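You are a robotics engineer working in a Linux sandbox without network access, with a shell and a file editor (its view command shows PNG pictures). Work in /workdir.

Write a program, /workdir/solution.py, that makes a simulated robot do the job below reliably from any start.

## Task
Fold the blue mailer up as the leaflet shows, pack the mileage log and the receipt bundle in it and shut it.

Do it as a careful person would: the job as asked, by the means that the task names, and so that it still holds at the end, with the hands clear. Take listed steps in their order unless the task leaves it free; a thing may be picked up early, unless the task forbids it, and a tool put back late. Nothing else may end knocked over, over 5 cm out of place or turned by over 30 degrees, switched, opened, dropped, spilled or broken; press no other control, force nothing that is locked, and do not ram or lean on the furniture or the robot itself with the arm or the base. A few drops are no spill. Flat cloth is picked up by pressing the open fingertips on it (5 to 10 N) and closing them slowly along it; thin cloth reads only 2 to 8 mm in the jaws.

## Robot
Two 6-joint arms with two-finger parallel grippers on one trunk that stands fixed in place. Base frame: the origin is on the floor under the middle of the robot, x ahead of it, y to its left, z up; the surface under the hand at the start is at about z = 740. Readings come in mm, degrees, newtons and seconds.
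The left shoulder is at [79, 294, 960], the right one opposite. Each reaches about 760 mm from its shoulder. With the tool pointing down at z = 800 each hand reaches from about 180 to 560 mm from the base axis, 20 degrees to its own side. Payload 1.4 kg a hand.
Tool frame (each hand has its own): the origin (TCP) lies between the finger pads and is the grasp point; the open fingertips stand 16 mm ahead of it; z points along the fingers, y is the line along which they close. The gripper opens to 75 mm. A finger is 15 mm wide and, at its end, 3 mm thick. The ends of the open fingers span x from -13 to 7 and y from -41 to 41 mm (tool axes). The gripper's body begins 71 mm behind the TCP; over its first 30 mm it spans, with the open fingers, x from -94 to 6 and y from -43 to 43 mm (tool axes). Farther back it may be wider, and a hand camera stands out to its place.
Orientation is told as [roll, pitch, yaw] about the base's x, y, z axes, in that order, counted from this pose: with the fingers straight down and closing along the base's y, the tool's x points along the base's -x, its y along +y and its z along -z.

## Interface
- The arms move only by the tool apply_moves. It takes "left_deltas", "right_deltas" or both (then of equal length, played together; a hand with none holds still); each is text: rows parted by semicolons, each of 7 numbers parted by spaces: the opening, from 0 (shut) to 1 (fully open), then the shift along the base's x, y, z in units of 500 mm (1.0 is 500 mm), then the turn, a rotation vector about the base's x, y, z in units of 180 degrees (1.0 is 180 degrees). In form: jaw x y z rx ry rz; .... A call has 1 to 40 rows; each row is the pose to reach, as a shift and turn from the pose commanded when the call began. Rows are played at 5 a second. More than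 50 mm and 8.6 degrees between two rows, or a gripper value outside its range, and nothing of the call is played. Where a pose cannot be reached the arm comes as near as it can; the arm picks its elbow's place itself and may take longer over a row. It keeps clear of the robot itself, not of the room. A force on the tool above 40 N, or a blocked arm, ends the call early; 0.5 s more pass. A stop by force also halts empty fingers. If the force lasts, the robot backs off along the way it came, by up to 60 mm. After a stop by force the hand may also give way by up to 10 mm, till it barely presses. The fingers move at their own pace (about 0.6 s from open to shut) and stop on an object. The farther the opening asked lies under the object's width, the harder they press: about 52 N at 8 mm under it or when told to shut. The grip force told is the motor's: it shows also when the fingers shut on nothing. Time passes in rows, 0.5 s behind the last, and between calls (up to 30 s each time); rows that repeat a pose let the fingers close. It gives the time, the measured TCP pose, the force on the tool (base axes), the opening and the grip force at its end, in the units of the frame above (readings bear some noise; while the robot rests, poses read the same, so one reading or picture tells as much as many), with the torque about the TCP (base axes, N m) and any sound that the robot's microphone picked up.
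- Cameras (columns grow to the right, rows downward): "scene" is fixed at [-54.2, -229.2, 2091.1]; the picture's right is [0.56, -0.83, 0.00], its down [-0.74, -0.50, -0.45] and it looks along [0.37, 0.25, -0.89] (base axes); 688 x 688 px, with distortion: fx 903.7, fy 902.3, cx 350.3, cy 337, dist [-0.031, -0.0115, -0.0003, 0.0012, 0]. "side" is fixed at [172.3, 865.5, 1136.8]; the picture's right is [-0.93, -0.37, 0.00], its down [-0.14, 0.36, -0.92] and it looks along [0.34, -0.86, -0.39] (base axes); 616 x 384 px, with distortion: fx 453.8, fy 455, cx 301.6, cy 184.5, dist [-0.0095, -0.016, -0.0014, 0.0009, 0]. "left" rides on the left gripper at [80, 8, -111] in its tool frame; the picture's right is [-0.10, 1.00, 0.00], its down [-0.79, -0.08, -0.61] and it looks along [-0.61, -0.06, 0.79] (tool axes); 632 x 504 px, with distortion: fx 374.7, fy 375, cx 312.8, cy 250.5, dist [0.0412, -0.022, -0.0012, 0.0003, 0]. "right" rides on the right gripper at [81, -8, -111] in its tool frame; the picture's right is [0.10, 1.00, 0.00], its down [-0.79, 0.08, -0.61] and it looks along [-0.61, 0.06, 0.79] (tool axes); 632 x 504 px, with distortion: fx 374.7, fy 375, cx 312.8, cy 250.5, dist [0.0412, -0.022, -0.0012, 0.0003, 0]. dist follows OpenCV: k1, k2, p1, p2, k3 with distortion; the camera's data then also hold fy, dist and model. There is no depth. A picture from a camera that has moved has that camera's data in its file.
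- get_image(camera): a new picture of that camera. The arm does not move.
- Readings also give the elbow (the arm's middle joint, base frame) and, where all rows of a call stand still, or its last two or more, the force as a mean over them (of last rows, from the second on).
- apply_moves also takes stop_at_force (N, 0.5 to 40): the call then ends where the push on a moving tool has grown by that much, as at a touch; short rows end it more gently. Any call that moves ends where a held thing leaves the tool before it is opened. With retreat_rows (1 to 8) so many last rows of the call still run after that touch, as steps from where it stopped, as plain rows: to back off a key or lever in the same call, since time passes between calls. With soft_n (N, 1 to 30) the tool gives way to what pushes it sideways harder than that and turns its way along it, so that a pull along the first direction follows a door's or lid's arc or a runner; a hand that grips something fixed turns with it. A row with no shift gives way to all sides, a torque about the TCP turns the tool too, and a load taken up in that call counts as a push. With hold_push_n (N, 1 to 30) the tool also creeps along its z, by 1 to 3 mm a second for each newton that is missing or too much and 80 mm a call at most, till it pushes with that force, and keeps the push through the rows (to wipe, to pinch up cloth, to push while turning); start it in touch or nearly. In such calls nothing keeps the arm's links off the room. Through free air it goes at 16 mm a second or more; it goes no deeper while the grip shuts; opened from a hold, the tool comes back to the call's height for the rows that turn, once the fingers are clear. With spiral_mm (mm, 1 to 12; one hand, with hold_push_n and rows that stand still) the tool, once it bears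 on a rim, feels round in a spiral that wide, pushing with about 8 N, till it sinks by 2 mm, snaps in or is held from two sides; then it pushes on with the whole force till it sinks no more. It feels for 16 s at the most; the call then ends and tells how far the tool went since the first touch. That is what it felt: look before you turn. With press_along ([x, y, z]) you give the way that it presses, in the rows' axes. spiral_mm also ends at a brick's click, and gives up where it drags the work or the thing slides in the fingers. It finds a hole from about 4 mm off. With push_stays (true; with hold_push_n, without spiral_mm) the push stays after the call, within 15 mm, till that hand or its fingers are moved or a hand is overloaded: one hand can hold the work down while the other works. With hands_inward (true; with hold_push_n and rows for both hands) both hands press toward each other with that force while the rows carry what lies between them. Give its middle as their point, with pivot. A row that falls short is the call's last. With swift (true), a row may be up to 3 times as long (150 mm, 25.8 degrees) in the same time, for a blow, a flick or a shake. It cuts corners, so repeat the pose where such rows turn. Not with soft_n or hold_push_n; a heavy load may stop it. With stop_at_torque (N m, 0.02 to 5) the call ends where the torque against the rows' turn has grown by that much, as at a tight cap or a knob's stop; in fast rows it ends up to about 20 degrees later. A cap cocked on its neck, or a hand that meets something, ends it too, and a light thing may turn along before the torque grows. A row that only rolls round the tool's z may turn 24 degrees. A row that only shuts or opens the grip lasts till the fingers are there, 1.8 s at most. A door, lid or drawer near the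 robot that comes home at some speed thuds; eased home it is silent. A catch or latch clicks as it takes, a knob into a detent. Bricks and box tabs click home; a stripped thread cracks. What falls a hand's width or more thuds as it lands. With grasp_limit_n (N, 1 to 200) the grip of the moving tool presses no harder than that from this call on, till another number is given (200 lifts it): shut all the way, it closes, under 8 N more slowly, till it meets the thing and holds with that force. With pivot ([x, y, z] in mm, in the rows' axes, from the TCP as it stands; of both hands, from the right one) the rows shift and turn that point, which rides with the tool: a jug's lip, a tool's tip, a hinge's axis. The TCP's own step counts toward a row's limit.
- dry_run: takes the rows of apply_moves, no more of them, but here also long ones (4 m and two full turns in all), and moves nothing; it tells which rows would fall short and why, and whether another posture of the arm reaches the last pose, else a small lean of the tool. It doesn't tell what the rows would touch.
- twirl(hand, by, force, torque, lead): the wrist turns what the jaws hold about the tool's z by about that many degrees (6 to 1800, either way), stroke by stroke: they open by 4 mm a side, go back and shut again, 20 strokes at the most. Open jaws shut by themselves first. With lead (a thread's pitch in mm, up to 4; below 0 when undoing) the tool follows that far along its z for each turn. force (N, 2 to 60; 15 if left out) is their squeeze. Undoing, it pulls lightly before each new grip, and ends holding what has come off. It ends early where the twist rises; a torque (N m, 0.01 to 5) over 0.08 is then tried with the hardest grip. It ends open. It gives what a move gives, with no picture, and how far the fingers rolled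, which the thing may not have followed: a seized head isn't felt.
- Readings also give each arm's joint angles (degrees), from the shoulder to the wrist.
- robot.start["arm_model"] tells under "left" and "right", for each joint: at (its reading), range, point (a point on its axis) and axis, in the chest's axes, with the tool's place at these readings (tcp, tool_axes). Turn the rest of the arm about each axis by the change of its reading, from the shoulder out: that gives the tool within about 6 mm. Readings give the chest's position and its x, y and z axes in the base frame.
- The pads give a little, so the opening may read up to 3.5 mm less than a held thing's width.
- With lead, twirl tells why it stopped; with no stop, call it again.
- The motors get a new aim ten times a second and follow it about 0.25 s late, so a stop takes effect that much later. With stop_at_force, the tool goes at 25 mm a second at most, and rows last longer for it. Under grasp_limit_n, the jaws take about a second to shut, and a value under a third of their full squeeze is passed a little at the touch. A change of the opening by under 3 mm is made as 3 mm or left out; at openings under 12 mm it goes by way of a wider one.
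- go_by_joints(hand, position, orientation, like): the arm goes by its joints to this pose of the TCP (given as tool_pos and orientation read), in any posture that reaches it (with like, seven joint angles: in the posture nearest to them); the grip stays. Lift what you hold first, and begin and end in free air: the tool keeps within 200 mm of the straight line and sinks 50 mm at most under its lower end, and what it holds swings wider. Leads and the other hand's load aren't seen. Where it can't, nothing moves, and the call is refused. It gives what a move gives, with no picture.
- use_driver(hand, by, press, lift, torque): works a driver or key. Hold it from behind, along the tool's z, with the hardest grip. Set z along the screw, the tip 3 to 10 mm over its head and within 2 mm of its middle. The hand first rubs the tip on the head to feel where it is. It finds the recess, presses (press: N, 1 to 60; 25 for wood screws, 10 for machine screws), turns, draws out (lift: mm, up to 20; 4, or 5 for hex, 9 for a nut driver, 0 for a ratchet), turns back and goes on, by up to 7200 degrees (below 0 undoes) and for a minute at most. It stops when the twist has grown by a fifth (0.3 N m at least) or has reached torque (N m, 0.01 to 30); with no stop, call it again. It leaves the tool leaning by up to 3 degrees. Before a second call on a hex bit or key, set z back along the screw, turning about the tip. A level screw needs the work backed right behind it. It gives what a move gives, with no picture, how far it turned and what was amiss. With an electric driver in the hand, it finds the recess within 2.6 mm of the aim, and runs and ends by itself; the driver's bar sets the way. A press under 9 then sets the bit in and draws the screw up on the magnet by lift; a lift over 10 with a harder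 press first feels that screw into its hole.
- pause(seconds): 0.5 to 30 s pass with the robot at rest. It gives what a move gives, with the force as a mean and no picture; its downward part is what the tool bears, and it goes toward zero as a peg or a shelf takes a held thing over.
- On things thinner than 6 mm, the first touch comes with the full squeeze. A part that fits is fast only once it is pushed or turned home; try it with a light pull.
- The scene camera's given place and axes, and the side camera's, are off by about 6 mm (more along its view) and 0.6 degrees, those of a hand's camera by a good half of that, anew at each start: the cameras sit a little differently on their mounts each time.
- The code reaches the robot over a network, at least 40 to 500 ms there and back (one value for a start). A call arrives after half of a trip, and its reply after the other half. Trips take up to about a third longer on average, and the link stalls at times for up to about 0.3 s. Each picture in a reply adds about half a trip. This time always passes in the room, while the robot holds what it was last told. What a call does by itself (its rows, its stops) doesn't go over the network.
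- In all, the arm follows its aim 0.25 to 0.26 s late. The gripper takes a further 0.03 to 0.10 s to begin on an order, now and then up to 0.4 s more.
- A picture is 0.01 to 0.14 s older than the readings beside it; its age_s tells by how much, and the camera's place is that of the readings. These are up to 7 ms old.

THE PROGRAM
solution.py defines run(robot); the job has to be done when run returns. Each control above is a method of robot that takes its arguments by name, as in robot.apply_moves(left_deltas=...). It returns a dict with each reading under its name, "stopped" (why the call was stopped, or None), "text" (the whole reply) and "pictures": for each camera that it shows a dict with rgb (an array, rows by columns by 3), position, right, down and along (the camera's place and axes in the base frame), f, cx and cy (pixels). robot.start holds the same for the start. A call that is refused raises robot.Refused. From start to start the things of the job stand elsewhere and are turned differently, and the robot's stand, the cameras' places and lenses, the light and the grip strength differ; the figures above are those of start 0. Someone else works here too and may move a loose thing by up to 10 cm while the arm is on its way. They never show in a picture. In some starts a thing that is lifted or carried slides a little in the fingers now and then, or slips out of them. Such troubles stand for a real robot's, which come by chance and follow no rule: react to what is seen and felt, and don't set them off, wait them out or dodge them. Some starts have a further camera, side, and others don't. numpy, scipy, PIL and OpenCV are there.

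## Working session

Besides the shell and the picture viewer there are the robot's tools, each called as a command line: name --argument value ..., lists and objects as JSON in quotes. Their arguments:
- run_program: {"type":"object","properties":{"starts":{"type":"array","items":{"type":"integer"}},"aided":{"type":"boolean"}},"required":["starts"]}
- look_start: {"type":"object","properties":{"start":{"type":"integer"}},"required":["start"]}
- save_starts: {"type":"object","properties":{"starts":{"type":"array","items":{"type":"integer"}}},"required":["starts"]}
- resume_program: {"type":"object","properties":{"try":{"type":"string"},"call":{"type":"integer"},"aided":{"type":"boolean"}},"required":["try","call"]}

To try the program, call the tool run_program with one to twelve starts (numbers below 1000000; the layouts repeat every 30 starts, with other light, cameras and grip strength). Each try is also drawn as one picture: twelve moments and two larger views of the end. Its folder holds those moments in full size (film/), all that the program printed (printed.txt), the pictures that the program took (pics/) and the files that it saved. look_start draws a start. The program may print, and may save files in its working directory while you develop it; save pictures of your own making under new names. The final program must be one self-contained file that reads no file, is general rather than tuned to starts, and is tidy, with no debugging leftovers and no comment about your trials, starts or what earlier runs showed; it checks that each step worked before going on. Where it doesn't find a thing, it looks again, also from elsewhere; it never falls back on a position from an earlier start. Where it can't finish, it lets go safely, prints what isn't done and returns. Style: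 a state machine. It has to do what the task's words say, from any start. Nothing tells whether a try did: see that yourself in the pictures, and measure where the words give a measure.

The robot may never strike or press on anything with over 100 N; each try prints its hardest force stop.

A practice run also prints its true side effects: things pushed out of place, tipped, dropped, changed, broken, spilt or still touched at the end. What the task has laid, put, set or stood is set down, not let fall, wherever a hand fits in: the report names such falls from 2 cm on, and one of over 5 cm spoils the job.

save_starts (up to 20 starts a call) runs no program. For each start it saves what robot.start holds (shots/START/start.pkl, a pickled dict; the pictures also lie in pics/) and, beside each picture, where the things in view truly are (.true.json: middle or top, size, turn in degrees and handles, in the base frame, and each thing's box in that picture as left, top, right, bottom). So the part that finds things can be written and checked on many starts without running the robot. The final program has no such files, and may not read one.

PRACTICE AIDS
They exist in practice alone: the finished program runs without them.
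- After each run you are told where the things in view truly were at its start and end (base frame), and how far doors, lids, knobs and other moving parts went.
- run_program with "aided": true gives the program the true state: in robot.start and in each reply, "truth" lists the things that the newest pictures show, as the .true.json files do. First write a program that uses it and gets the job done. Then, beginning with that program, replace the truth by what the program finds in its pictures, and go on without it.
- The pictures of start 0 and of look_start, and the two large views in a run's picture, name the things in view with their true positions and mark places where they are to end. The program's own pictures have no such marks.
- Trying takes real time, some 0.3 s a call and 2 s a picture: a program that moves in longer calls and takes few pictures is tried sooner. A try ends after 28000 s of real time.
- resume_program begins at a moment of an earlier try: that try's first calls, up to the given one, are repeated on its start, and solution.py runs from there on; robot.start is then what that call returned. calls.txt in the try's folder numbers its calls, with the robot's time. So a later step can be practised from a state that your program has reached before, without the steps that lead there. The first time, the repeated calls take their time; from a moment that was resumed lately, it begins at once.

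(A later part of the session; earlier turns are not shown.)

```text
truly, parts that move: blue mailer front wall turns from 90 (shut) to 0 (open) degrees: 0 at the start, 0 to 105.1 on the way, 89.1 at the end; blue mailer back wall turns from 90 (shut) to 0 (open) degrees: -0 at the start, -0.3 to 154.7 on the way, 91.4 at the end; blue mailer right inner wall turns from 90 (shut) to 0 (open) degrees: -0 at the start, -0 to 110.5 on the way, 84.8 at the end; blue mailer left outer wall turns from 90 (shut) to 0 (open) degrees: -0 at the start, -2.8 to 90.4 on the way, 89.5 at the end; blue mailer right outer wall turns from 90 (shut) to 0 (open) degrees: -0 at the start, -1.6 to 90 on the way, 89.5 at the end; blue mailer left front ear turns from 90 (shut) to 0 (open) degrees: -0 at the start, -0 to 155.8 on the way, 89.4 at the end; blue mailer right front ear turns from 90 (shut) to 0 (open) degrees: -0 at the start, -0 to 156.4 on the way, 89.4 at the end; blue mailer left back ear turns from 90 (shut) to 0 (open) degrees: 0 at the start, -60.2 to 152.4 on the way, 89.4 at the end

start 36: the program ran to its end; ended at 807 s after 404 calls; force stops 0; side effects: none; picture: runs/122_start36/film.png
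truly, at the start (base frame, mm): blue mailer middle [276.0, 176.0, 741.0], turned -83.0 degrees; mileage log middle [407.0, -218.0, 752.0], turned 10.0 degrees; blue mailer inside top [280.0, 177.0, 743.0], turned -83.0 degrees; receipt bundle middle [417.0, -318.0, 752.0], turned 1.0 degrees; blue mailer back wall middle [349.0, 186.0, 741.0], turned to -0.0 degrees (shut 90.0, open 0.0); blue mailer lid middle [421.0, 195.0, 741.0], turned to -0.0 degrees (shut 90.0, open 0.0); blue mailer left back ear middle [335.0, 285.0, 741.0], turned to 0.0 degrees (shut 90.0, open 0.0); blue mailer left lid wing middle [410.0, 286.0, 741.0], turned to 0.0 degrees (shut 90.0, open 0.0); blue mailer right lid wing middle [433.0, 104.0, 741.0], turned to 0.0 degrees (shut 90.0, open 0.0); blue mailer right back ear middle [360.0, 86.0, 741.0], turned to 0.0 degrees (shut 90.0, open 0.0); blue mailer tuck flap middle [489.0, 203.0, 741.0], turned to -0.0 degrees (shut 90.0, open 0.0); blue mailer left outer wall middle [262.0, 287.0, 741.0], turned to -0.0 degrees (shut 90.0, open 0.0); blue mailer right outer wall middle [290.0, 66.0, 741.0], turned to -0.0 degrees (shut 90.0, open 0.0); blue mailer left wall top middle [258.0, 317.0, 741.0], turned to -0.0 degrees (shut 90.0, open 0.0); blue mailer front wall middle [203.0, 167.0, 741.0], turned to 0.0 degrees (shut 90.0, open 0.0); blue mailer right wall top middle [294.0, 36.0, 741.0], turned to -0.0 degrees (shut 90.0, open 0.0)
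truly, at the end (base frame, mm): blue mailer middle [361.0, 266.0, 741.0], turned -45.0 degrees; mileage log middle [355.0, 250.0, 751.0], turned 137.0 degrees; blue mailer inside top [364.0, 269.0, 743.0], turned -45.0 degrees; receipt bundle middle [367.0, 240.0, 767.0], turned 137.0 degrees; blue mailer left lid wing middle [324.0, 330.0, 837.0], turned to 89.2 degrees (shut 90.0, open 0.0); blue mailer left wall top middle [304.0, 322.0, 796.0], turned to 92.6 degrees (shut 90.0, open 0.0); blue mailer tuck flap middle [366.0, 271.0, 889.0], turned to 67.6 degrees (shut 90.0, open 0.0); blue mailer lid middle [389.0, 293.0, 841.0], turned to 11.3 degrees (shut 90.0, open 0.0); blue mailer left back ear middle [323.0, 341.0, 768.0], turned to 89.4 degrees (shut 90.0, open 0.0); blue mailer left outer wall middle [302.0, 324.0, 769.0], turned to 89.5 degrees (shut 90.0, open 0.0); blue mailer left inner wall middle [307.0, 319.0, 770.0], turned to 86.6 degrees (shut 90.0, open 0.0); blue mailer left front ear middle [286.0, 303.0, 768.0], turned to 89.4 degrees (shut 90.0, open 0.0); blue mailer back wall middle [394.0, 299.0, 769.0], turned to 89.3 degrees (shut 90.0, open 0.0); blue mailer front wall middle [329.0, 233.0, 769.0], turned to 89.7 degrees (shut 90.0, open 0.0); blue mailer right lid wing middle [426.0, 229.0, 837.0], turned to 90.4 degrees (shut 90.0, open 0.0); records tray middle [412.0, -268.0, 745.0], turned 6.0 degrees
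truly, parts that move: blue mailer back wall turns from 90 (shut) to 0 (open) degrees: -0 at the start, -0.2 to 157.3 on the way, 89.3 at the end; blue mailer lid turns from 90 (shut) to 0 (open) degrees: -0 at the start, -2.9 to 45.9 on the way, 11.3 at the end; blue mailer left back ear turns from 90 (shut) to 0 (open) degrees: 0 at the start, -67.7 to 154.4 on the way, 89.4 at the end; blue mailer left lid wing turns from 90 (shut) to 0 (open) degrees: 0 at the start, -0.7 to 156.9 on the way, 89.2 at the end; blue mailer right lid wing turns from 90 (shut) to 0 (open) degrees: 0 at the start, 0 to 162 on the way, 90.4 at the end; blue mailer right back ear turns from 90 (shut) to 0 (open) degrees: 0 at the start, -67.6 to 150.8 on the way, 89.4 at the end; blue mailer tuck flap turns from 90 (shut) to 0 (open) degrees: -0 at the start, -0 to 140.9 on the way, 67.6 at the end; blue mailer left outer wall turns from 90 (shut) to 0 (open) degrees: -0 at the start, -2.4 to 90.5 on the way, 89.5 at the end

start 37: the program ran to its end; ended at 836 s after 352 calls; force stops 0; side effects: none; picture: runs/122_start37/film.png
truly, at the start (base frame, mm): blue mailer middle [392.0, 230.0, 741.0], turned -62.0 degrees; mileage log middle [460.0, -196.0, 752.0], turned -175.0 degrees; blue mailer inside top [395.0, 232.0, 743.0], turned -62.0 degrees; receipt bundle middle [458.0, -96.0, 752.0], turned 176.0 degrees; blue mailer front wall middle [327.0, 196.0, 741.0], turned to 0.0 degrees (shut 90.0, open 0.0); blue mailer left front ear middle [281.0, 285.0, 741.0], turned to -0.0 degrees (shut 90.0, open 0.0); blue mailer left outer wall middle [340.0, 329.0, 741.0], turned to -0.0 degrees (shut 90.0, open 0.0); blue mailer right front ear middle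 [375.0, 108.0, 741.0], turned to -0.0 degrees (shut 90.0, open 0.0); blue mailer left wall top middle [325.0, 356.0, 741.0], turned to -0.0 degrees (shut 90.0, open 0.0); blue mailer back wall middle [457.0, 265.0, 741.0], turned to -0.0 degrees (shut 90.0, open 0.0); blue mailer left back ear middle [409.0, 353.0, 741.0], turned to 0.0 degrees (shut 90.0, open 0.0); blue mailer right outer wall middle [444.0, 132.0, 741.0], turned to -0.0 degrees (shut 90.0, open 0.0); blue mailer left inner wall middle [311.0, 382.0, 741.0], turned to -0.0 degrees (shut 90.0, open 0.0); blue mailer right wall top middle [458.0, 105.0, 741.0], turned to -0.0 degrees (shut 90.0, open 0.0); blue mailer right back ear middle [503.0, 176.0, 741.0], turned to 0.0 degrees (shut 90.0, open 0.0); blue mailer right inner wall middle [472.0, 79.0, 741.0], turned to -0.0 degrees (shut 90.0, open 0.0)
truly, at the end (base frame, mm): blue mailer middle [419.0, 139.0, 741.0], turned -85.0 degrees; mileage log middle [427.0, 135.0, 751.0], turned -84.0 degrees; blue mailer inside top [423.0, 140.0, 743.0], turned -85.0 degrees; receipt bundle middle [422.0, 133.0, 767.0], turned -86.0 degrees; blue mailer left wall top middle [412.0, 219.0, 796.0], turned to 93.5 degrees (shut 90.0, open 0.0); blue mailer left front ear middle [385.0, 217.0, 768.0], turned to 89.4 degrees (shut 90.0, open 0.0); blue mailer left outer wall middle [412.0, 223.0, 769.0], turned to 89.5 degrees (shut 90.0, open 0.0); blue mailer left inner wall middle [412.0, 215.0, 769.0], turned to 85.7 degrees (shut 90.0, open 0.0); blue mailer left lid wing middle [414.0, 210.0, 775.0], turned to 93.4 degrees (shut 90.0, open 0.0); blue mailer left back ear middle [438.0, 221.0, 767.0], turned to 89.4 degrees (shut 90.0, open 0.0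); blue mailer front wall middle [372.0, 135.0, 769.0], turned to 89.1 degrees (shut 90.0, open 0.0); blue mailer lid middle [419.0, 139.0, 794.0], turned to 91.5 degrees (shut 90.0, open 0.0); blue mailer tuck flap middle [375.0, 135.0, 768.0], turned to 88.0 degrees (shut 90.0, open 0.0); blue mailer back wall middle [465.0, 143.0, 769.0], turned to 91.4 degrees (shut 90.0, open 0.0); records tray middle [459.0, -146.0, 745.0], turned -179.0 degrees; blue mailer right wall top middle [426.0, 59.0, 796.0], turned to 94.5 degrees (shut 90.0, open 0.0)
truly, parts that move: blue mailer front wall turns from 90 (shut) to 0 (open) degrees: 0 at the start, 0 to 105.5 on the way, 89.1 at the end; blue mailer left front ear turns from 90 (shut) to 0 (open) degrees: -0 at the start, -0 to 156.3 on the way, 89.4 at the end; blue mailer left outer wall turns from 90 (shut) to 0 (open) degrees: -0 at the start, -2.9 to 90.5 on the way, 89.5 at the end; blue mailer right front ear turns from 90 (shut) to 0 (open) degrees: -0 at the start, -0 to 155.1 on the way, 89.4 at the end; blue mailer left wall top turns from 90 (shut) to 0 (open) degrees: -0 at the start, -0.6 to 99.3 on the way, 93.5 at the end; blue mailer back wall turns from 90 (shut) to 0 (open) degrees: -0 at the start, -0.4 to 152.4 on the way, 91.4 at the end; blue mailer left back ear turns from 90 (shut) to 0 (open) degrees: 0 at the start, -51.4 to 152.7 on the way, 89.4 at the end; blue mailer right outer wall turns from 90 (shut) to 0 (open) degrees: -0 at the start, -1.8 to 90.5 on the way, 89.5 at the end

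start 38: the program ran to its end; ended at 837 s after 347 calls; force stops 0; side effects: none; picture: runs/122_start38/film.png
truly, at the start (base frame, mm): blue mailer middle [240.0, 17.0, 741.0], turned -102.0 degrees; mileage log middle [404.0, -377.0, 752.0], turned -123.0 degrees; blue mailer inside top [244.0, 16.0, 743.0], turned -102.0 degrees; receipt bundle middle [325.0, -316.0, 752.0], turned -132.0 degrees; blue mailer back wall middle [312.0, 1.0, 741.0], turned to -0.0 degrees (shut 90.0, open 0.0); blue mailer right back ear middle [289.0, -96.0, 741.0], turned to 0.0 degrees (shut 90.0, open 0.0); blue mailer right outer wall middle [216.0, -92.0, 741.0], turned to -0.0 degrees (shut 90.0, open 0.0); blue mailer front wall middle [168.0, 33.0, 741.0], turned to 0.0 degrees (shut 90.0, open 0.0); blue mailer lid middle [383.0, -14.0, 741.0], turned to -0.0 degrees (shut 90.0, open 0.0); blue mailer left back ear middle [332.0, 99.0, 741.0], turned to 0.0 degrees (shut 90.0, open 0.0); blue mailer left outer wall middle [264.0, 125.0, 741.0], turned to -0.0 degrees (shut 90.0, open 0.0); blue mailer right wall top middle [210.0, -122.0, 741.0], turned to -0.0 degrees (shut 90.0, open 0.0); blue mailer right lid wing middle [363.0, -104.0, 741.0], turned to 0.0 degrees (shut 90.0, open 0.0); blue mailer left lid wing middle [403.0, 75.0, 741.0], turned to 0.0 degrees (shut 90.0, open 0.0); blue mailer left front ear middle [191.0, 130.0, 741.0], turned to -0.0 degrees (shut 90.0, open 0.0); blue mailer left wall top middle [270.0, 155.0, 741.0], turned to -0.0 degrees (shut 90.0, open 0.0)
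truly, at the end (base frame, mm): blue mailer middle [384.0, 127.0, 741.0], turned -82.0 degrees; mileage log middle [395.0, 123.0, 751.0], turned -81.0 degrees; blue mailer inside top [388.0, 127.0, 743.0], turned -82.0 degrees; receipt bundle middle [394.0, 127.0, 767.0], turned -86.0 degrees; records tray middle [364.0, -347.0, 745.0], turned -127.0 degrees; blue mailer left wall top middle [374.0, 206.0, 797.0], turned to 89.7 degrees (shut 90.0, open 0.0); blue mailer left front ear middle [347.0, 203.0, 768.0], turned to 89.4 degrees (shut 90.0, open 0.0); blue mailer left outer wall middle [373.0, 210.0, 769.0], turned to 89.5 degrees (shut 90.0, open 0.0); blue mailer left inner wall middle [374.0, 203.0, 770.0], turned to 89.6 degrees (shut 90.0, open 0.0); blue mailer left lid wing middle [376.0, 197.0, 775.0], turned to 94.8 degrees (shut 90.0, open 0.0); blue mailer left back ear middle [399.0, 210.0, 767.0], turned to 89.4 degrees (shut 90.0, open 0.0); blue mailer lid middle [385.0, 127.0, 794.0], turned to 91.5 degrees (shut 90.0, open 0.0); blue mailer front wall middle [338.0, 121.0, 769.0], turned to 89.1 degrees (shut 90.0, open 0.0); blue mailer tuck flap middle [341.0, 121.0, 768.0], turned to 88.0 degrees (shut 90.0, open 0.0); blue mailer back wall middle [430.0, 133.0, 769.0], turned to 91.4 degrees (shut 90.0, open 0.0); blue mailer right wall top middle [395.0, 47.0, 796.0], turned to 91.6 degrees (shut 90.0, open 0.0)
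truly, parts that move: blue mailer back wall turns from 90 (shut) to 0 (open) degrees: -0 at the start, -0.4 to 152.3 on the way, 91.4 at the end; blue mailer right back ear turns from 90 (shut) to 0 (open) degrees: 0 at the start, -50.3 to 151.5 on the way, 89.4 at the end; blue mailer right outer wall turns from 90 (shut) to 0 (open) degrees: -0 at the start, -1.2 to 90.4 on the way, 89.5 at the end; blue mailer front wall turns from 90 (shut) to 0 (open) degrees: 0 at the start, -0.4 to 105.1 on the way, 89.1 at the end; blue mailer lid turns from 90 (shut) to 0 (open) degrees: -0 at the start, -6 to 91.5 on the way, 91.5 at the end; blue mailer left back ear turns from 90 (shut) to 0 (open) degrees: 0 at the start, -50.3 to 152.1 on the way, 89.4 at the end; blue mailer left outer wall turns from 90 (shut) to 0 (open) degrees: -0 at the start, -3.4 to 90.5 on the way, 89.5 at the end; blue mailer right wall top turns from 90 (shut) to 0 (open) degrees: -0 at the start, -0 to 99.3 on the way, 91.6 at the end

start 40: the program ran to its end; ended at 793 s after 354 calls; force stops 0; side effects: none; picture: runs/122_start40/film.png
truly, at the start (base frame, mm): blue mailer middle [243.0, 183.0, 741.0], turned -57.0 degrees; mileage log middle [364.0, -192.0, 752.0], turned -113.0 degrees; blue mailer inside top [246.0, 185.0, 743.0], turned -57.0 degrees; receipt bundle middle [274.0, -148.0, 752.0], turned -122.0 degrees; records tray middle [319.0, -170.0, 745.0], turned -117.0 degrees; blue mailer right inner wall middle [336.0, 39.0, 741.0], turned to -0.0 degrees (shut 90.0, open 0.0); blue mailer right wall top middle [320.0, 64.0, 741.0], turned to -0.0 degrees (shut 90.0, open 0.0); blue mailer right back ear middle [358.0, 138.0, 741.0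], turned to 0.0 degrees (shut 90.0, open 0.0); blue mailer right outer wall middle [303.0, 90.0, 741.0], turned to -0.0 degrees (shut 90.0, open 0.0); blue mailer back wall middle [305.0, 223.0, 741.0], turned to -0.0 degrees (shut 90.0, open 0.0); blue mailer right front ear middle [236.0, 60.0, 741.0], turned to -0.0 degrees (shut 90.0, open 0.0); blue mailer front wall middle [181.0, 143.0, 741.0], turned to 0.0 degrees (shut 90.0, open 0.0); blue mailer right lid wing middle [416.0, 185.0, 741.0], turned to 0.0 degrees (shut 90.0, open 0.0); blue mailer lid middle [366.0, 263.0, 741.0], turned to -0.0 degrees (shut 90.0, open 0.0); blue mailer left back ear middle [250.0, 306.0, 741.0], turned to 0.0 degrees (shut 90.0, open 0.0); blue mailer left outer wall middle [183.0, 276.0, 741.0], turned to -0.0 degrees (shut 90.0, open 0.0)
truly, at the end (base frame, mm): blue mailer middle [383.0, 139.0, 741.0], turned -80.0 degrees; mileage log middle [393.0, 137.0, 751.0], turned -79.0 degrees; blue mailer inside top [387.0, 140.0, 743.0], turned -80.0 degrees; receipt bundle middle [386.0, 136.0, 767.0], turned -80.0 degrees; blue mailer left wall top middle [370.0, 218.0, 796.0], turned to 92.4 degrees (shut 90.0, open 0.0); blue mailer left outer wall middle [369.0, 222.0, 769.0], turned to 89.5 degrees (shut 90.0, open 0.0); blue mailer left inner wall middle [370.0, 215.0, 770.0], turned to 86.9 degrees (shut 90.0, open 0.0); blue mailer left lid wing middle [373.0, 209.0, 775.0], turned to 94.6 degrees (shut 90.0, open 0.0); blue mailer left back ear middle [395.0, 223.0, 767.0], turned to 89.4 degrees (shut 90.0, open 0.0); records tray middle [319.0, -170.0, 745.0], turned -117.0 degrees; blue mailer lid middle [384.0, 139.0, 794.0], turned to 91.5 degrees (shut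 90.0, open 0.0); blue mailer front wall middle [337.0, 131.0, 769.0], turned to 89.1 degrees (shut 90.0, open 0.0); blue mailer tuck flap middle [340.0, 132.0, 768.0], turned to 88.0 degrees (shut 90.0, open 0.0); blue mailer back wall middle [429.0, 147.0, 769.0], turned to 91.4 degrees (shut 90.0, open 0.0); blue mailer right lid wing middle [397.0, 71.0, 775.0], turned to 96.0 degrees (shut 90.0, open 0.0); blue mailer right wall top middle [397.0, 60.0, 796.0], turned to 94.7 degrees (shut 90.0, open 0.0)
truly, parts that move: blue mailer right inner wall turns from 90 (shut) to 0 (open) degrees: -0 at the start, -0.2 to 110.9 on the way, 84.5 at the end; blue mailer right wall top turns from 90 (shut) to 0 (open) degrees: -0 at the start, -0 to 99.4 on the way, 94.7 at the end; blue mailer right back ear turns from 90 (shut) to 0 (open) degrees: 0 at the start, -65.8 to 154.4 on the way, 89.4 at the end; blue mailer right outer wall turns from 90 (shut) to 0 (open) degrees: -0 at the start, -1.2 to 90.4 on the way, 89.5 at the end; blue mailer back wall turns from 90 (shut) to 0 (open) degrees: -0 at the start, -0.5 to 157 on the way, 91.4 at the end; blue mailer right front ear turns from 90 (shut) to 0 (open) degrees: -0 at the start, -0 to 154.7 on the way, 89.4 at the end; blue mailer front wall turns from 90 (shut) to 0 (open) degrees: 0 at the start, -0.5 to 99.2 on the way, 89.1 at the end; blue mailer right lid wing turns from 90 (shut) to 0 (open) degrees: 0 at the start, 0 to 161.7 on the way, 96 at the end

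start 41: the program ran to its end; ended at 859 s after 349 calls; force stops 0; side effects: none; picture: runs/122_start41/film.png
truly, at the start (base frame, mm): blue mailer middle [358.0, 183.0, 741.0], turned -57.0 degrees; mileage log middle [468.0, -152.0, 752.0], turned 28.0 degrees; blue mailer inside top [361.0, 185.0, 743.0], turned -57.0 degrees; receipt bundle middle [508.0, -244.0, 752.0], turned 19.0 degrees; blue mailer front wall middle [296.0, 142.0, 741.0], turned to 0.0 degrees (shut 90.0, open 0.0); blue mailer back wall middle [420.0, 223.0, 741.0], turned to -0.0 degrees (shut 90.0, open 0.0); blue mailer right outer wall middle [419.0, 90.0, 741.0], turned to -0.0 degrees (shut 90.0, open 0.0); blue mailer right front ear middle [352.0, 60.0, 741.0], turned to -0.0 degrees (shut 90.0, open 0.0); blue mailer right back ear middle [473.0, 139.0, 741.0], turned to 0.0 degrees (shut 90.0, open 0.0); blue mailer right wall top middle [436.0, 64.0, 741.0], turned to -0.0 degrees (shut 90.0, open 0.0); blue mailer left outer wall middle [297.0, 276.0, 741.0], turned to -0.0 degrees (shut 90.0, open 0.0); blue mailer left front ear middle [243.0, 227.0, 741.0], turned to -0.0 degrees (shut 90.0, open 0.0); blue mailer left back ear middle [364.0, 306.0, 741.0], turned to 0.0 degrees (shut 90.0, open 0.0); blue mailer right inner wall middle [452.0, 39.0, 741.0], turned to -0.0 degrees (shut 90.0, open 0.0); blue mailer lid middle [480.0, 263.0, 741.0], turned to -0.0 degrees (shut 90.0, open 0.0); blue mailer left wall top middle [280.0, 301.0, 741.0], turned to -0.0 degrees (shut 90.0, open 0.0)
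truly, at the end (base frame, mm): blue mailer middle [402.0, 144.0, 741.0], turned -81.0 degrees; mileage log middle [410.0, 139.0, 751.0], turned 99.0 degrees; blue mailer inside top [405.0, 144.0, 743.0], turned -81.0 degrees; receipt bundle middle [405.0, 140.0, 767.0], turned 99.0 degrees; blue mailer left wall top middle [389.0, 223.0, 797.0], turned to 89.8 degrees (shut 90.0, open 0.0); blue mailer left front ear middle [363.0, 219.0, 768.0], turned to 89.4 degrees (shut 90.0, open 0.0); blue mailer left outer wall middle [389.0, 226.0, 769.0], turned to 89.5 degrees (shut 90.0, open 0.0); blue mailer left inner wall middle [390.0, 219.0, 770.0], turned to 89.5 degrees (shut 90.0, open 0.0); blue mailer left lid wing middle [392.0, 213.0, 775.0], turned to 94.9 degrees (shut 90.0, open 0.0); blue mailer left back ear middle [415.0, 227.0, 767.0], turned to 89.4 degrees (shut 90.0, open 0.0); blue mailer lid middle [402.0, 144.0, 794.0], turned to 91.5 degrees (shut 90.0, open 0.0); blue mailer front wall middle [355.0, 136.0, 769.0], turned to 89.1 degrees (shut 90.0, open 0.0); blue mailer tuck flap middle [358.0, 137.0, 768.0], turned to 88.0 degrees (shut 90.0, open 0.0); records tray middle [488.0, -198.0, 745.0], turned 24.0 degrees; blue mailer back wall middle [447.0, 151.0, 769.0], turned to 91.4 degrees (shut 90.0, open 0.0); blue mailer right wall top middle [414.0, 64.0, 796.0], turned to 94.6 degrees (shut 90.0, open 0.0)
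truly, parts that move: blue mailer front wall turns from 90 (shut) to 0 (open) degrees: 0 at the start, 0 to 105.6 on the way, 89.1 at the end; blue mailer back wall turns from 90 (shut) to 0 (open) degrees: -0 at the start, -0.5 to 151.5 on the way, 91.4 at the end; blue mailer right outer wall turns from 90 (shut) to 0 (open) degrees: -0 at the start, -1.1 to 90.5 on the way, 89.5 at the end; blue mailer right front ear turns from 90 (shut) to 0 (open) degrees: -0 at the start, -0 to 158.9 on the way, 89.4 at the end; blue mailer right back ear turns from 90 (shut) to 0 (open) degrees: 0 at the start, -47.9 to 155.6 on the way, 89.4 at the end; blue mailer right wall top turns from 90 (shut) to 0 (open) degrees: -0 at the start, -0 to 99.2 on the way, 94.6 at the end; blue mailer left outer wall turns from 90 (shut) to 0 (open) degrees: -0 at the start, -3.2 to 90.4 on the way, 89.5 at the end; blue mailer left front ear turns from 90 (shut) to 0 (open) degrees: -0 at the start, -0 to 157.9 on the way, 89.4 at the end

start 42: the program ran to its end; ended at 573 s after 277 calls; force stops 0; side effects: none; picture: runs/122_start42/film.png
truly, at the start (base frame, mm): blue mailer middle [392.0, 59.0, 741.0], turned -96.0 degrees; mileage log middle [505.0, -246.0, 752.0], turned 102.0 degrees; blue mailer inside top [396.0, 59.0, 743.0], turned -96.0 degrees; receipt bundle middle [605.0, -232.0, 752.0], turned 93.0 degrees; blue mailer left inner wall middle [411.0, 230.0, 741.0], turned to -0.0 degrees (shut 90.0, open 0.0); blue mailer left wall top middle [408.0, 200.0, 741.0], turned to -0.0 degrees (shut 90.0, open 0.0); blue mailer left front ear middle [331.0, 166.0, 741.0], turned to -0.0 degrees (shut 90.0, open 0.0); blue mailer left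 outer wall middle [405.0, 170.0, 741.0], turned to -0.0 degrees (shut 90.0, open 0.0); blue mailer left back ear middle [475.0, 150.0, 741.0], turned to 0.0 degrees (shut 90.0, open 0.0)
truly, at the end (base frame, mm): blue mailer middle [340.0, 138.0, 742.0], turned -93.0 degrees; mileage log middle [582.0, -248.0, 752.0], turned 102.0 degrees; blue mailer inside top [344.0, 138.0, 743.0], turned -93.0 degrees; receipt bundle middle [630.0, -225.0, 752.0], turned 102.0 degrees; blue mailer left lid wing middle [395.0, 227.0, 841.0], turned to -0.6 degrees (shut 90.0, open 0.0); blue mailer left wall top middle [345.0, 218.0, 796.0], turned to 93.6 degrees (shut 90.0, open 0.0); blue mailer left outer wall middle [345.0, 221.0, 769.0], turned to 89.5 degrees (shut 90.0, open 0.0); blue mailer left inner wall middle [344.0, 214.0, 769.0], turned to 85.7 degrees (shut 90.0, open 0.0); blue mailer tuck flap middle [393.0, 135.0, 910.0], turned to -0.0 degrees (shut 90.0, open 0.0); blue mailer lid middle [390.0, 135.0, 841.0], turned to -1.5 degrees (shut 90.0, open 0.0); blue mailer front wall middle [294.0, 140.0, 769.0], turned to 89.7 degrees (shut 90.0, open 0.0); blue mailer back wall middle [387.0, 135.0, 769.0], turned to 89.0 degrees (shut 90.0, open 0.0); records tray middle [555.0, -239.0, 745.0], turned 98.0 degrees; blue mailer right wall top middle [336.0, 58.0, 796.0], turned to 95.0 degrees (shut 90.0, open 0.0); blue mailer right lid wing middle [385.0, 44.0, 841.0], turned to -0.0 degrees (shut 90.0, open 0.0); blue mailer right outer wall middle [336.0, 54.0, 769.0], turned to 89.5 degrees (shut 90.0, open 0.0)
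truly, parts that move: blue mailer left inner wall turns from 90 (shut) to 0 (open) degrees: -0 at the start, -0 to 111.3 on the way, 85.7 at the end; blue mailer left wall top turns from 90 (shut) to 0 (open) degrees: -0 at the start, -1.2 to 99.3 on the way, 93.6 at the end; blue mailer left front ear turns from 90 (shut) to 0 (open) degrees: -0 at the start, -0 to 156.6 on the way, 89.4 at the end; blue mailer left outer wall turns from 90 (shut) to 0 (open) degrees: -0 at the start, -2.7 to 90.5 on the way, 89.5 at the end; blue mailer left back ear turns from 90 (shut) to 0 (open) degrees: 0 at the start, -53.7 to 156.1 on the way, 89.4 at the end; blue mailer right inner wall turns from 90 (shut) to 0 (open) degrees: -0 at the start, -0 to 111.1 on the way, 84.2 at the end; blue mailer right wall top turns from 90 (shut) to 0 (open) degrees: -0 at the start, -0 to 99 on the way, 95 at the end; blue mailer front wall turns from 90 (shut) to 0 (open) degrees: 0 at the start, -0.2 to 104.3 on the way, 89.7 at the end

start 43: the program ran to its end; ended at 724 s after 340 calls; force stops 0; side effects: none; picture: runs/122_start43/film.png
truly, at the start (base frame, mm): blue mailer middle [295.0, 96.0, 741.0], turned -113.0 degrees; mileage log middle [427.0, -276.0, 752.0], turned 10.0 degrees; blue mailer inside top [298.0, 94.0, 743.0], turned -113.0 degrees; receipt bundle middle [438.0, -375.0, 752.0], turned 1.0 degrees; blue mailer right outer wall middle [251.0, -6.0, 741.0], turned to -0.0 degrees (shut 90.0, open 0.0); blue mailer right front ear middle [189.0, 33.0, 741.0], turned to -0.0 degrees (shut 90.0, open 0.0); blue mailer right wall top middle [239.0, -35.0, 741.0], turned to -0.0 degrees (shut 90.0, open 0.0); blue mailer right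 back ear middle [322.0, -25.0, 741.0], turned to 0.0 degrees (shut 90.0, open 0.0); blue mailer front wall middle [227.0, 125.0, 741.0], turned to 0.0 degrees (shut 90.0, open 0.0); blue mailer back wall middle [363.0, 66.0, 741.0], turned to -0.0 degrees (shut 90.0, open 0.0); blue mailer right inner wall middle [227.0, -62.0, 741.0], turned to -0.0 degrees (shut 90.0, open 0.0); blue mailer right lid wing middle [393.0, -46.0, 741.0], turned to 0.0 degrees (shut 90.0, open 0.0); blue mailer lid middle [429.0, 38.0, 741.0], turned to -0.0 degrees (shut 90.0, open 0.0); blue mailer left outer wall middle [339.0, 198.0, 741.0], turned to -0.0 degrees (shut 90.0, open 0.0); blue mailer left front ear middle [268.0, 216.0, 741.0], turned to -0.0 degrees (shut 90.0, open 0.0); blue mailer left back ear middle [401.0, 159.0, 741.0], turned to 0.0 degrees (shut 90.0, open 0.0)
truly, at the end (base frame, mm): blue mailer middle [395.0, 139.0, 741.0], turned -80.0 degrees; mileage log middle [406.0, 138.0, 751.0], turned 100.0 degrees; blue mailer inside top [399.0, 140.0, 743.0], turned -80.0 degrees; receipt bundle middle [400.0, 133.0, 767.0], turned 102.0 degrees; records tray middle [432.0, -326.0, 745.0], turned 6.0 degrees; blue mailer left wall top middle [381.0, 218.0, 796.0], turned to 90.6 degrees (shut 90.0, open 0.0); blue mailer left front ear middle [354.0, 213.0, 768.0], turned to 89.4 degrees (shut 90.0, open 0.0); blue mailer left outer wall middle [380.0, 221.0, 769.0], turned to 89.5 degrees (shut 90.0, open 0.0); blue mailer left inner wall middle [381.0, 214.0, 770.0], turned to 88.6 degrees (shut 90.0, open 0.0); blue mailer left lid wing middle [384.0, 208.0, 775.0], turned to 94.6 degrees (shut 90.0, open 0.0); blue mailer left back ear middle [406.0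, 222.0, 767.0], turned to 89.4 degrees (shut 90.0, open 0.0); blue mailer lid middle [395.0, 139.0, 794.0], turned to 91.5 degrees (shut 90.0, open 0.0); blue mailer front wall middle [349.0, 131.0, 769.0], turned to 89.1 degrees (shut 90.0, open 0.0); blue mailer tuck flap middle [352.0, 131.0, 768.0], turned to 88.0 degrees (shut 90.0, open 0.0); blue mailer back wall middle [440.0, 147.0, 769.0], turned to 91.4 degrees (shut 90.0, open 0.0); blue mailer right wall top middle [409.0, 60.0, 796.0], turned to 94.7 degrees (shut 90.0, open 0.0)
truly, parts that move: blue mailer right outer wall turns from 90 (shut) to 0 (open) degrees: -0 at the start, -2 to 90.1 on the way, 89.5 at the end; blue mailer right front ear turns from 90 (shut) to 0 (open) degrees: -0 at the start, -0 to 158.4 on the way, 89.4 at the end; blue mailer right wall top turns from 90 (shut) to 0 (open) degrees: -0 at the start, -0 to 98.9 on the way, 94.7 at the end; blue mailer right back ear turns from 90 (shut) to 0 (open) degrees: 0 at the start, -59.1 to 152 on the way, 89.4 at the end; blue mailer front wall turns from 90 (shut) to 0 (open) degrees: 0 at the start, 0 to 104.2 on the way, 89.1 at the end; blue mailer back wall turns from 90 (shut) to 0 (open) degrees: -0 at the start, -0.3 to 154.8 on the way, 91.4 at the end; blue mailer right inner wall turns from 90 (shut) to 0 (open) degrees: -0 at the start, -0.3 to 110.9 on the way, 84.5 at the end; blue mailer right lid wing turns from 90 (shut) to 0 (open) degrees: 0 at the start, 0 to 155.7 on the way, 92 at the end

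start 44: the program ran to its end; ended at 720 s after 344 calls; force stops 0; side effects: none; picture: runs/122_start44/film.png
truly, at the start (base frame, mm): blue mailer middle [242.0, 129.0, 741.0], turned -105.0 degrees; mileage log middle [301.0, -246.0, 752.0], turned 58.0 degrees; blue mailer inside top [246.0, 128.0, 743.0], turned -105.0 degrees; receipt bundle middle [381.0, -306.0, 752.0], turned 49.0 degrees; blue mailer back wall middle [314.0, 110.0, 741.0], turned to -0.0 degrees (shut 90.0, open 0.0); blue mailer lid middle [384.0, 92.0, 741.0], turned to -0.0 degrees (shut 90.0, open 0.0); blue mailer right back ear middle [286.0, 14.0, 741.0], turned to 0.0 degrees (shut 90.0, open 0.0); blue mailer left back ear middle [338.0, 208.0, 741.0], turned to 0.0 degrees (shut 90.0, open 0.0); blue mailer right lid wing middle [360.0, 3.0, 741.0], turned to 0.0 degrees (shut 90.0, open 0.0); blue mailer left lid wing middle [407.0, 181.0, 741.0], turned to 0.0 degrees (shut 90.0, open 0.0); blue mailer right outer wall middle [214.0, 22.0, 741.0], turned to -0.0 degrees (shut 90.0, open 0.0); blue mailer left outer wall middle [270.0, 237.0, 741.0], turned to -0.0 degrees (shut 90.0, open 0.0); records tray middle [341.0, -276.0, 745.0], turned 54.0 degrees; blue mailer tuck flap middle [450.0, 74.0, 741.0], turned to -0.0 degrees (shut 90.0, open 0.0); blue mailer front wall middle [171.0, 148.0, 741.0], turned to 0.0 degrees (shut 90.0, open 0.0); blue mailer right wall top middle [206.0, -8.0, 741.0], turned to -0.0 degrees (shut 90.0, open 0.0)
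truly, at the end (base frame, mm): blue mailer middle [390.0, 137.0, 741.0], turned -81.0 degrees; mileage log middle [396.0, 133.0, 751.0], turned 101.0 degrees; blue mailer inside top [394.0, 138.0, 743.0], turned -81.0 degrees; receipt bundle middle [400.0, 140.0, 767.0], turned 104.0 degrees; records tray middle [341.0, -276.0, 745.0], turned 54.0 degrees; blue mailer left wall top middle [377.0, 216.0, 796.0], turned to 91.4 degrees (shut 90.0, open 0.0); blue mailer left front ear middle [351.0, 212.0, 768.0], turned to 89.4 degrees (shut 90.0, open 0.0); blue mailer left outer wall middle [377.0, 219.0, 769.0], turned to 89.5 degrees (shut 90.0, open 0.0); blue mailer left inner wall middle [378.0, 212.0, 770.0], turned to 87.9 degrees (shut 90.0, open 0.0); blue mailer left lid wing middle [380.0, 207.0, 775.0], turned to 93.6 degrees (shut 90.0, open 0.0); blue mailer left back ear middle [403.0, 220.0, 767.0], turned to 89.4 degrees (shut 90.0, open 0.0); blue mailer lid middle [390.0, 137.0, 794.0], turned to 91.5 degrees (shut 90.0, open 0.0); blue mailer front wall middle [344.0, 130.0, 769.0], turned to 89.1 degrees (shut 90.0, open 0.0); blue mailer tuck flap middle [347.0, 130.0, 768.0], turned to 88.0 degrees (shut 90.0, open 0.0); blue mailer back wall middle [435.0, 144.0, 769.0], turned to 91.4 degrees (shut 90.0, open 0.0); blue mailer right wall top middle [402.0, 58.0, 796.0], turned to 94.8 degrees (shut 90.0, open 0.0)
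truly, parts that move: blue mailer back wall turns from 90 (shut) to 0 (open) degrees: -0 at the start, -0.2 to 154.6 on the way, 91.4 at the end; blue mailer lid turns from 90 (shut) to 0 (open) degrees: -0 at the start, -2.9 to 91.5 on the way, 91.5 at the end; blue mailer right back ear turns from 90 (shut) to 0 (open) degrees: 0 at the start, -61.2 to 157.4 on the way, 89.4 at the end; blue mailer left back ear turns from 90 (shut) to 0 (open) degrees: 0 at the start, -61.3 to 159.3 on the way, 89.4 at the end; blue mailer right lid wing turns from 90 (shut) to 0 (open) degrees: 0 at the start, 0 to 156.5 on the way, 92.4 at the end; blue mailer left lid wing turns from 90 (shut) to 0 (open) degrees: 0 at the start, 0 to 158.7 on the way, 93.6 at the end; blue mailer right outer wall turns from 90 (shut) to 0 (open) degrees: -0 at the start, -2.7 to 90.4 on the way, 89.5 at the end; blue mailer left outer wall turns from 90 (shut) to 0 (open) degrees: -0 at the start, -1.6 to 90.4 on the way, 89.5 at the end

start 46: the program ran to its end; ended at 718 s after 341 calls; force stops 0; side effects: none; picture: runs/122_start46/film.png
truly, at the start (base frame, mm): blue mailer middle [379.0, -19.0, 741.0], turned -63.0 degrees; mileage log middle [396.0, -375.0, 752.0], turned 102.0 degrees; blue mailer inside top [382.0, -17.0, 743.0], turned -63.0 degrees; receipt bundle middle [495.0, -360.0, 752.0], turned 93.0 degrees; blue mailer left front ear middle [269.0, 37.0, 741.0], turned to -0.0 degrees (shut 90.0, open 0.0); blue mailer front wall middle [313.0, -53.0, 741.0], turned to 0.0 degrees (shut 90.0, open 0.0); blue mailer left outer wall middle [328.0, 80.0, 741.0], turned to -0.0 degrees (shut 90.0, open 0.0); blue mailer left wall top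 middle [314.0, 107.0, 741.0], turned to -0.0 degrees (shut 90.0, open 0.0); blue mailer left inner wall middle [301.0, 134.0, 741.0], turned to -0.0 degrees (shut 90.0, open 0.0); blue mailer left back ear middle [398.0, 103.0, 741.0], turned to 0.0 degrees (shut 90.0, open 0.0); blue mailer back wall middle [445.0, 14.0, 741.0], turned to -0.0 degrees (shut 90.0, open 0.0); blue mailer right front ear middle [360.0, -141.0, 741.0], turned to -0.0 degrees (shut 90.0, open 0.0); blue mailer right outer wall middle [429.0, -118.0, 741.0], turned to -0.0 degrees (shut 90.0, open 0.0); records tray middle [446.0, -367.0, 745.0], turned 98.0 degrees; blue mailer left lid wing middle [468.0, 129.0, 741.0], turned to 0.0 degrees (shut 90.0, open 0.0); blue mailer right wall top middle [443.0, -146.0, 741.0], turned to -0.0 degrees (shut 90.0, open 0.0)
truly, at the end (base frame, mm): blue mailer middle [398.0, 134.0, 741.0], turned -81.0 degrees; mileage log middle [408.0, 133.0, 751.0], turned -82.0 degrees; blue mailer inside top [402.0, 135.0, 743.0], turned -81.0 degrees; receipt bundle middle [403.0, 130.0, 767.0], turned -80.0 degrees; records tray middle [446.0, -367.0, 745.0], turned 98.0 degrees; blue mailer left wall top middle [386.0, 214.0, 796.0], turned to 92.2 degrees (shut 90.0, open 0.0); blue mailer left front ear middle [359.0, 209.0, 768.0], turned to 89.4 degrees (shut 90.0, open 0.0); blue mailer left outer wall middle [385.0, 217.0, 769.0], turned to 89.5 degrees (shut 90.0, open 0.0); blue mailer left inner wall middle [386.0, 210.0, 770.0], turned to 87.1 degrees (shut 90.0, open 0.0); blue mailer left lid wing middle [388.0, 204.0, 775.0], turned to 94.1 degrees (shut 90.0, open 0.0); blue mailer left back ear middle [411.0, 218.0, 767.0], turned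 to 89.4 degrees (shut 90.0, open 0.0); blue mailer lid middle [398.0, 134.0, 794.0], turned to 91.5 degrees (shut 90.0, open 0.0); blue mailer front wall middle [352.0, 127.0, 769.0], turned to 89.1 degrees (shut 90.0, open 0.0); blue mailer tuck flap middle [354.0, 128.0, 768.0], turned to 88.0 degrees (shut 90.0, open 0.0); blue mailer back wall middle [443.0, 141.0, 769.0], turned to 91.4 degrees (shut 90.0, open 0.0); blue mailer right wall top middle [410.0, 55.0, 796.0], turned to 94.6 degrees (shut 90.0, open 0.0)
truly, parts that move: blue mailer left front ear turns from 90 (shut) to 0 (open) degrees: -0 at the start, -1 to 161 on the way, 89.4 at the end; blue mailer front wall turns from 90 (shut) to 0 (open) degrees: 0 at the start, -0.6 to 105.1 on the way, 89.1 at the end; blue mailer left outer wall turns from 90 (shut) to 0 (open) degrees: -0 at the start, -2.5 to 90.3 on the way, 89.5 at the end; blue mailer left wall top turns from 90 (shut) to 0 (open) degrees: -0 at the start, -0.8 to 98.7 on the way, 92.2 at the end; blue mailer left inner wall turns from 90 (shut) to 0 (open) degrees: -0 at the start, -0 to 111 on the way, 87.1 at the end; blue mailer left back ear turns from 90 (shut) to 0 (open) degrees: 0 at the start, -40.3 to 145.2 on the way, 89.4 at the end; blue mailer back wall turns from 90 (shut) to 0 (open) degrees: -0 at the start, -0.6 to 149.6 on the way, 91.4 at the end; blue mailer right front ear turns from 90 (shut) to 0 (open) degrees: -0 at the start, -0 to 158.9 on the way, 89.4 at the end
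```

```bash
cd /workdir; W=220 ./ll | grep -v '^  flat\|^  seat\|^  item\|^  held'
```

```text
== 122_start32
[bw]154 [fw]198 [lears]264 [lraise]295 [rbw]307 
(click 340.2) 
[llock]350 [rears]435 [rraise]469 
(click 518.1) 
[rlock]530 
[log]599 
[bundle]637 [rwing]688 [tuck]720 [lwing]787 [shut]886 
The mailer is folded, packed and shut.
== 122_start33
!! bw search search>search>calibrate call 13 snap 5
[TROUBLE] t=30 box [390, 187, 741] 14 tilt 0 
Trouble in trying to fold up the back wall: the left camera does not show the blank where it should be
!! bw search search>search>calibrate call 29 snap 13
[TROUBLE] t=60 box [390, 187, 741] 14 tilt 0 
Trouble in trying to fold up the back wall: the left camera does not show the blank where it should be
!! bw search search>search>calibrate call 45 snap 21
[TROUBLE] t=89 box [390, 187, 741] 14 tilt 0 
Trouble in trying to fold up the back wall: the left camera does not show the blank where it should be
!! bw search search>search>calibrate call 61 snap 29
[TROUBLE] t=118 box [390, 187, 741] 14 tilt 0 
Trouble in trying to fold up the back wall: the left camera does not show the blank where it should be
!! bw search search>search>calibrate call 77 snap 37
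[TROUBLE] t=148 box [390, 187, 741] 14 tilt 0 
Trouble in trying to fold up the back wall: the left camera does not show the blank where it should be
Not done: fold up the back wall, fold up the front wall, turn in the left ears, raise the left side, right the back wall, lock the left side, turn in the right ears, raise the right side, lock the right side, pack the mi
== 122_start34
[bw]148 [fw]191 [lears]256 [lraise]286 [rbw]298 
(click 325.3) 
[llock]340 [rears]423 [rraise]456 
(click 492.6) 
[rlock]505 
[log]568 
[bundle]605 [rwing]653 [tuck]683 [lwing]746 [shut]846 
The mailer is folded, packed and shut.
== 122_start36
[bw]129 [fw]167 [lears]225 [lraise]251 [rbw]261 
(click 290.2) 
[llock]300 [rears]373 [rraise]401 
(click 438.2) 
[rlock]449 
[log]500 
[bundle]531 [rwing]571 [tuck]596 [lwing]650 
!! shut work work>work>shut_lid>enter_tuck call 347 snap 92
[TROUBLE] t=707 box [345, 131, 741] 9 tilt 0 fw=90 bw=91 l=46 tf=140 lfe=89 llw=89 low=90 lwt=93 liw=87 rlw=91 row=90 rwt=95 riw=84
Trouble in trying to shut the lid: the lid does not come down
!! shut work work>work call 368 snap 98
[TROUBLE] t=779 box [361, 266, 741] 45 tilt 0 fw=90 bw=89 l=11 tf=68 lfe=89 lbe=89 llw=89 low=90 lwt=93 liw=87 rlw=90
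Trouble in trying to shut the lid: the check fails
!! shut work work>work>shut_lid>enter_tuck>look>look call 376 snap 103
[TROUBLE] t=785 box [361, 266, 741] 45 tilt 0 fw=90 bw=89 l=11 tf=68 lfe=89 lbe=89 llw=89 low=90 lwt=93 liw=87 rwt=94
Trouble in trying to shut the lid: the right camera does not show the mailer where it should be
!! shut take_hold take_hold>stand_to_shut>stand_at>pinch_front>go call 387 snap 108
[TROUBLE] t=796 box [361, 266, 741] 45 tilt 0 fw=90 bw=89 l=11 tf=68 lfe=89 lbe=89 llw=89 low=90 lwt=93 liw=87 rlw=90
Trouble in trying to shut the lid: the right hand finds no clear way to [371. 186. 841.]
!! shut take_hold take_hold>stand_to_shut>stand_at>pinch_front>go call 398 snap 113
[TROUBLE] t=803 box [361, 266, 741] 45 tilt 0 fw=90 bw=89 l=11 tf=68 lfe=89 lbe=89 llw=89 low=90 lwt=93 liw=87 rlw=90
Trouble in trying to shut the lid: the right hand finds no clear way to [371. 186. 841.]
Not done: shut the lid
== 122_start37
[bw]148 [fw]189 [lears]252 [lraise]280 [rbw]291 
[llock]335 [rears]415 [rraise]447 
(click 497.9) 
[rlock]510 
[log]567 
[bundle]603 [rwing]647 [tuck]675 [lwing]735 [shut]835 
The mailer is folded, packed and shut.
== 122_start38
[bw]152 [fw]194 [lears]258 [lraise]287 [rbw]298 
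(click 334.4) 
[llock]344 [rears]427 [rraise]460 
(click 495.6) 
[rlock]507 
[log]565 
[bundle]600 [rwing]647 [tuck]677 [lwing]739 [shut]837 
The mailer is folded, packed and shut.
== 122_start40
[bw]147 
   >> 170.9 ['the right forearm leant on something, up to 4 N']
[fw]186 [lears]246 [lraise]274 [rbw]284 
(click 313.9) 
[llock]323 [rears]400 [rraise]430 
(click 474.9) 
[rlock]486 
[log]539 
[bundle]571 [rwing]614 [tuck]640 [lwing]698 [shut]792 
The mailer is folded, packed and shut.
== 122_start41
[bw]154 [fw]197 [lears]262 [lraise]292 [rbw]303 
(click 335.9) 
[llock]346 [rears]428 [rraise]462 
(click 500.5) 
[rlock]513 
[log]573 
[bundle]610 [rwing]659 [tuck]689 [lwing]752 [shut]858 
The mailer is folded, packed and shut.
== 122_start42
[bw]129 [fw]166 [lears]223 [lraise]249 [rbw]258 
(click 292.8) 
[llock]301 [rears]373 [rraise]401 
(click 447.3) 
[rlock]458 
!! log work work>work>pack>pick call 219 snap 48
[TROUBLE] t=491 box [340, 138, 742] -3 tilt 0 fw=90 bw=89 l=-2 low=90 lwt=94 liw=86 row=90 rwt=95
Trouble in trying to pack the mileage log: the fingers do not have the mileage log
!! log work work>work>pack>pick call 232 snap 54
[TROUBLE] t=511 box [340, 138, 742] -3 tilt 0 fw=90 bw=89 l=-2 low=90 lwt=94 liw=86 row=90 rwt=95
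Trouble in trying to pack the mileage log: the fingers do not have the mileage log
!! log work work>work>pack>pick call 245 snap 60
[TROUBLE] t=530 box [340, 138, 742] -3 tilt 0 fw=90 bw=89 l=-2 low=90 lwt=94 liw=86 row=90 rwt=95
Trouble in trying to pack the mileage log: the fingers do not have the mileage log
!! log work work>work>pack>pick call 258 snap 66
[TROUBLE] t=548 box [340, 138, 742] -3 tilt 0 fw=90 bw=89 l=-2 low=90 lwt=94 liw=86 row=90 rwt=95
Trouble in trying to pack the mileage log: the fingers do not have the mileage log
!! log work work>work>pack>pick call 271 snap 72
[TROUBLE] t=568 box [340, 138, 742] -3 tilt 0 fw=90 bw=89 l=-2 low=90 lwt=94 liw=86 row=90 rwt=95
Trouble in trying to pack the mileage log: the fingers do not have the mileage log
Not done: pack the mileage log, pack the receipt bundle, fold the right wing, fold the tuck flap, fold the left wing, shut the lid
== 122_start43
[bw]134 [fw]171 [lears]228 [lraise]255 [rbw]264 
(click 293.3) 
[llock]302 [rears]375 [rraise]402 
(click 433.7) 
[rlock]445 
[log]494 
[bundle]525 [rwing]565 [tuck]589 [lwing]642 [shut]724 
The mailer is folded, packed and shut.
== 122_start44
[bw]134 [fw]169 [lears]226 [lraise]252 [rbw]261 
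(click 289.2) 
[llock]298 [rears]370 [rraise]397 
(click 434.7) 
[rlock]446 
[log]494 
[bundle]523 [rwing]562 [tuck]586 [lwing]637 [shut]720 
The mailer is folded, packed and shut.
== 122_start46
[bw]126 [fw]162 [lears]220 [lraise]246 [rbw]255 
(click 283.9) 
[llock]292 [rears]364 [rraise]391 
(click 424.7) 
[rlock]436 
[log]488 
[bundle]524 [rwing]562 [tuck]586 [lwing]637 [shut]718 
The mailer is folded, packed and shut.
```

```bash
cd /workdir; ls runs/122_start33 | head -20; cat dev/ov.py; python3 dev/sheet.py -r 122_start33 -s 1 4 -n 2 -w 630
```

```text
calls.txt
film
film.png
log.txt
pics
printed.txt
snap_001_scene.pkl
snap_002_left.pkl
snap_003_left.pkl
snap_004_left.pkl
snap_005_scene.pkl
snap_006_left.pkl
snap_007_right.pkl
snap_008_side.pkl
snap_009_scene.pkl
snap_010_left.pkl
snap_011_left.pkl
snap_012_left.pkl
snap_013_scene.pkl
snap_014_left.pkl
"""overlay of the stored belief, refitted, on snaps: ov.py run n1 n2 ..."""
import sys,glob,pickle,cv2,numpy as np,os
from core import *
def arms_of(run):
    N=int(run.split('start')[-1]); st=pickle.load(open(sorted(glob.glob(run+'/state_*.pkl') or glob.glob(f'/workdir/runs/*start{N}/state_*.pkl'))[0],'rb'))[0]; return st['arms']
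def load(run,n):
    p=pickle.load(open(glob.glob(f'{run}/snap_{n:03d}_*.pkl')[0],'rb'))
    pic=Picture(p['cam'],p); pic.joints,pic.mount,pic.width=p.get('joints'),p.get('mount'),p.get('width')
    if 'hidden' in p: pic.hidden=np.unpackbits(p['hidden'])[:pic.blue.size].reshape(pic.blue.shape)
    b=Belief(arms_of(run)); b.x,b.cov,b.anchor,b.root=p['x'].copy(),p['cov'].copy(),p['anchor'].copy(),p['root']
    b.slack=p.get('slack',np.where(abs(b.x[Belief.FOLDS])<1,.1,np.where(abs(b.x[Belief.FOLDS]-90)<1.5,1.5,5)))
    if pic.name in HANDS: b.last_joints={pic.name:pic.joints+30}
    return p,pic,b
def draw(pic,b,tag=''):
    e,_=b.edges(pic,b.camera(pic),b.mailer(),b.angles())
    im=np.ascontiguousarray(pic.rgb[...,::-1]); im=(255*(im/255.)**.8).astype(np.uint8); im[pic.hidden>0]=im[pic.hidden>0]*.6+[0,0,60]
    if len(e.panel):
        off,found=find_edges(pic.blue,e.pixels,e.normals,np.full(len(e.panel),4.))
        for u,ok in zip(e.pixels,found&(abs(off)<2)): cv2.circle(im,tuple(u.round().astype(int)),2,(0,255,0) if ok else (0,0,255),-1)
    if pic.name in HANDS: im=np.ascontiguousarray(im[::-1,::-1])
    else:
        u=pic.project(put(inv(b.camera(pic)),b.mailer()[:3,3])); k=2.2
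        im=cv2.warpAffine(im,np.array([[k,0,316-k*u[0]],[0,k,252-k*u[1]]]),(632,504),flags=cv2.INTER_CUBIC)
    cv2.putText(im,tag,(4,18),0,.55,(0,0,0),3);cv2.putText(im,tag,(4,18),0,.55,(0,255,255),1); return im
def show(ims,cols=3,w=520):
    ims=[cv2.resize(i,(w,int(w*.8)),interpolation=cv2.INTER_AREA) for i in ims]; cols=min(cols,len(ims))
    while len(ims)%cols: ims.append(ims[0]*0)
    cv2.imwrite('/workdir/pics/v.png',np.vstack([np.hstack(ims[i:i+cols]) for i in range(0,len(ims),cols)]))
def rdir(r): return sorted(glob.glob('/workdir/runs/'+r+'*'))[-1]
if __name__=='__main__':
    ims=[]
    for a in sys.argv[1:]:
        if ':' in a: r,a=a.split(':'); run=rdir(r)
        p,pic,b=load(run,int(a)); b,(d,m)=b.after(pic,25); ims.append(draw(pic,b,f'{a} {p["cam"]} {m}/{d} {p["tag"]}'))
    show(ims)
/workdir/runs/122_start33
```

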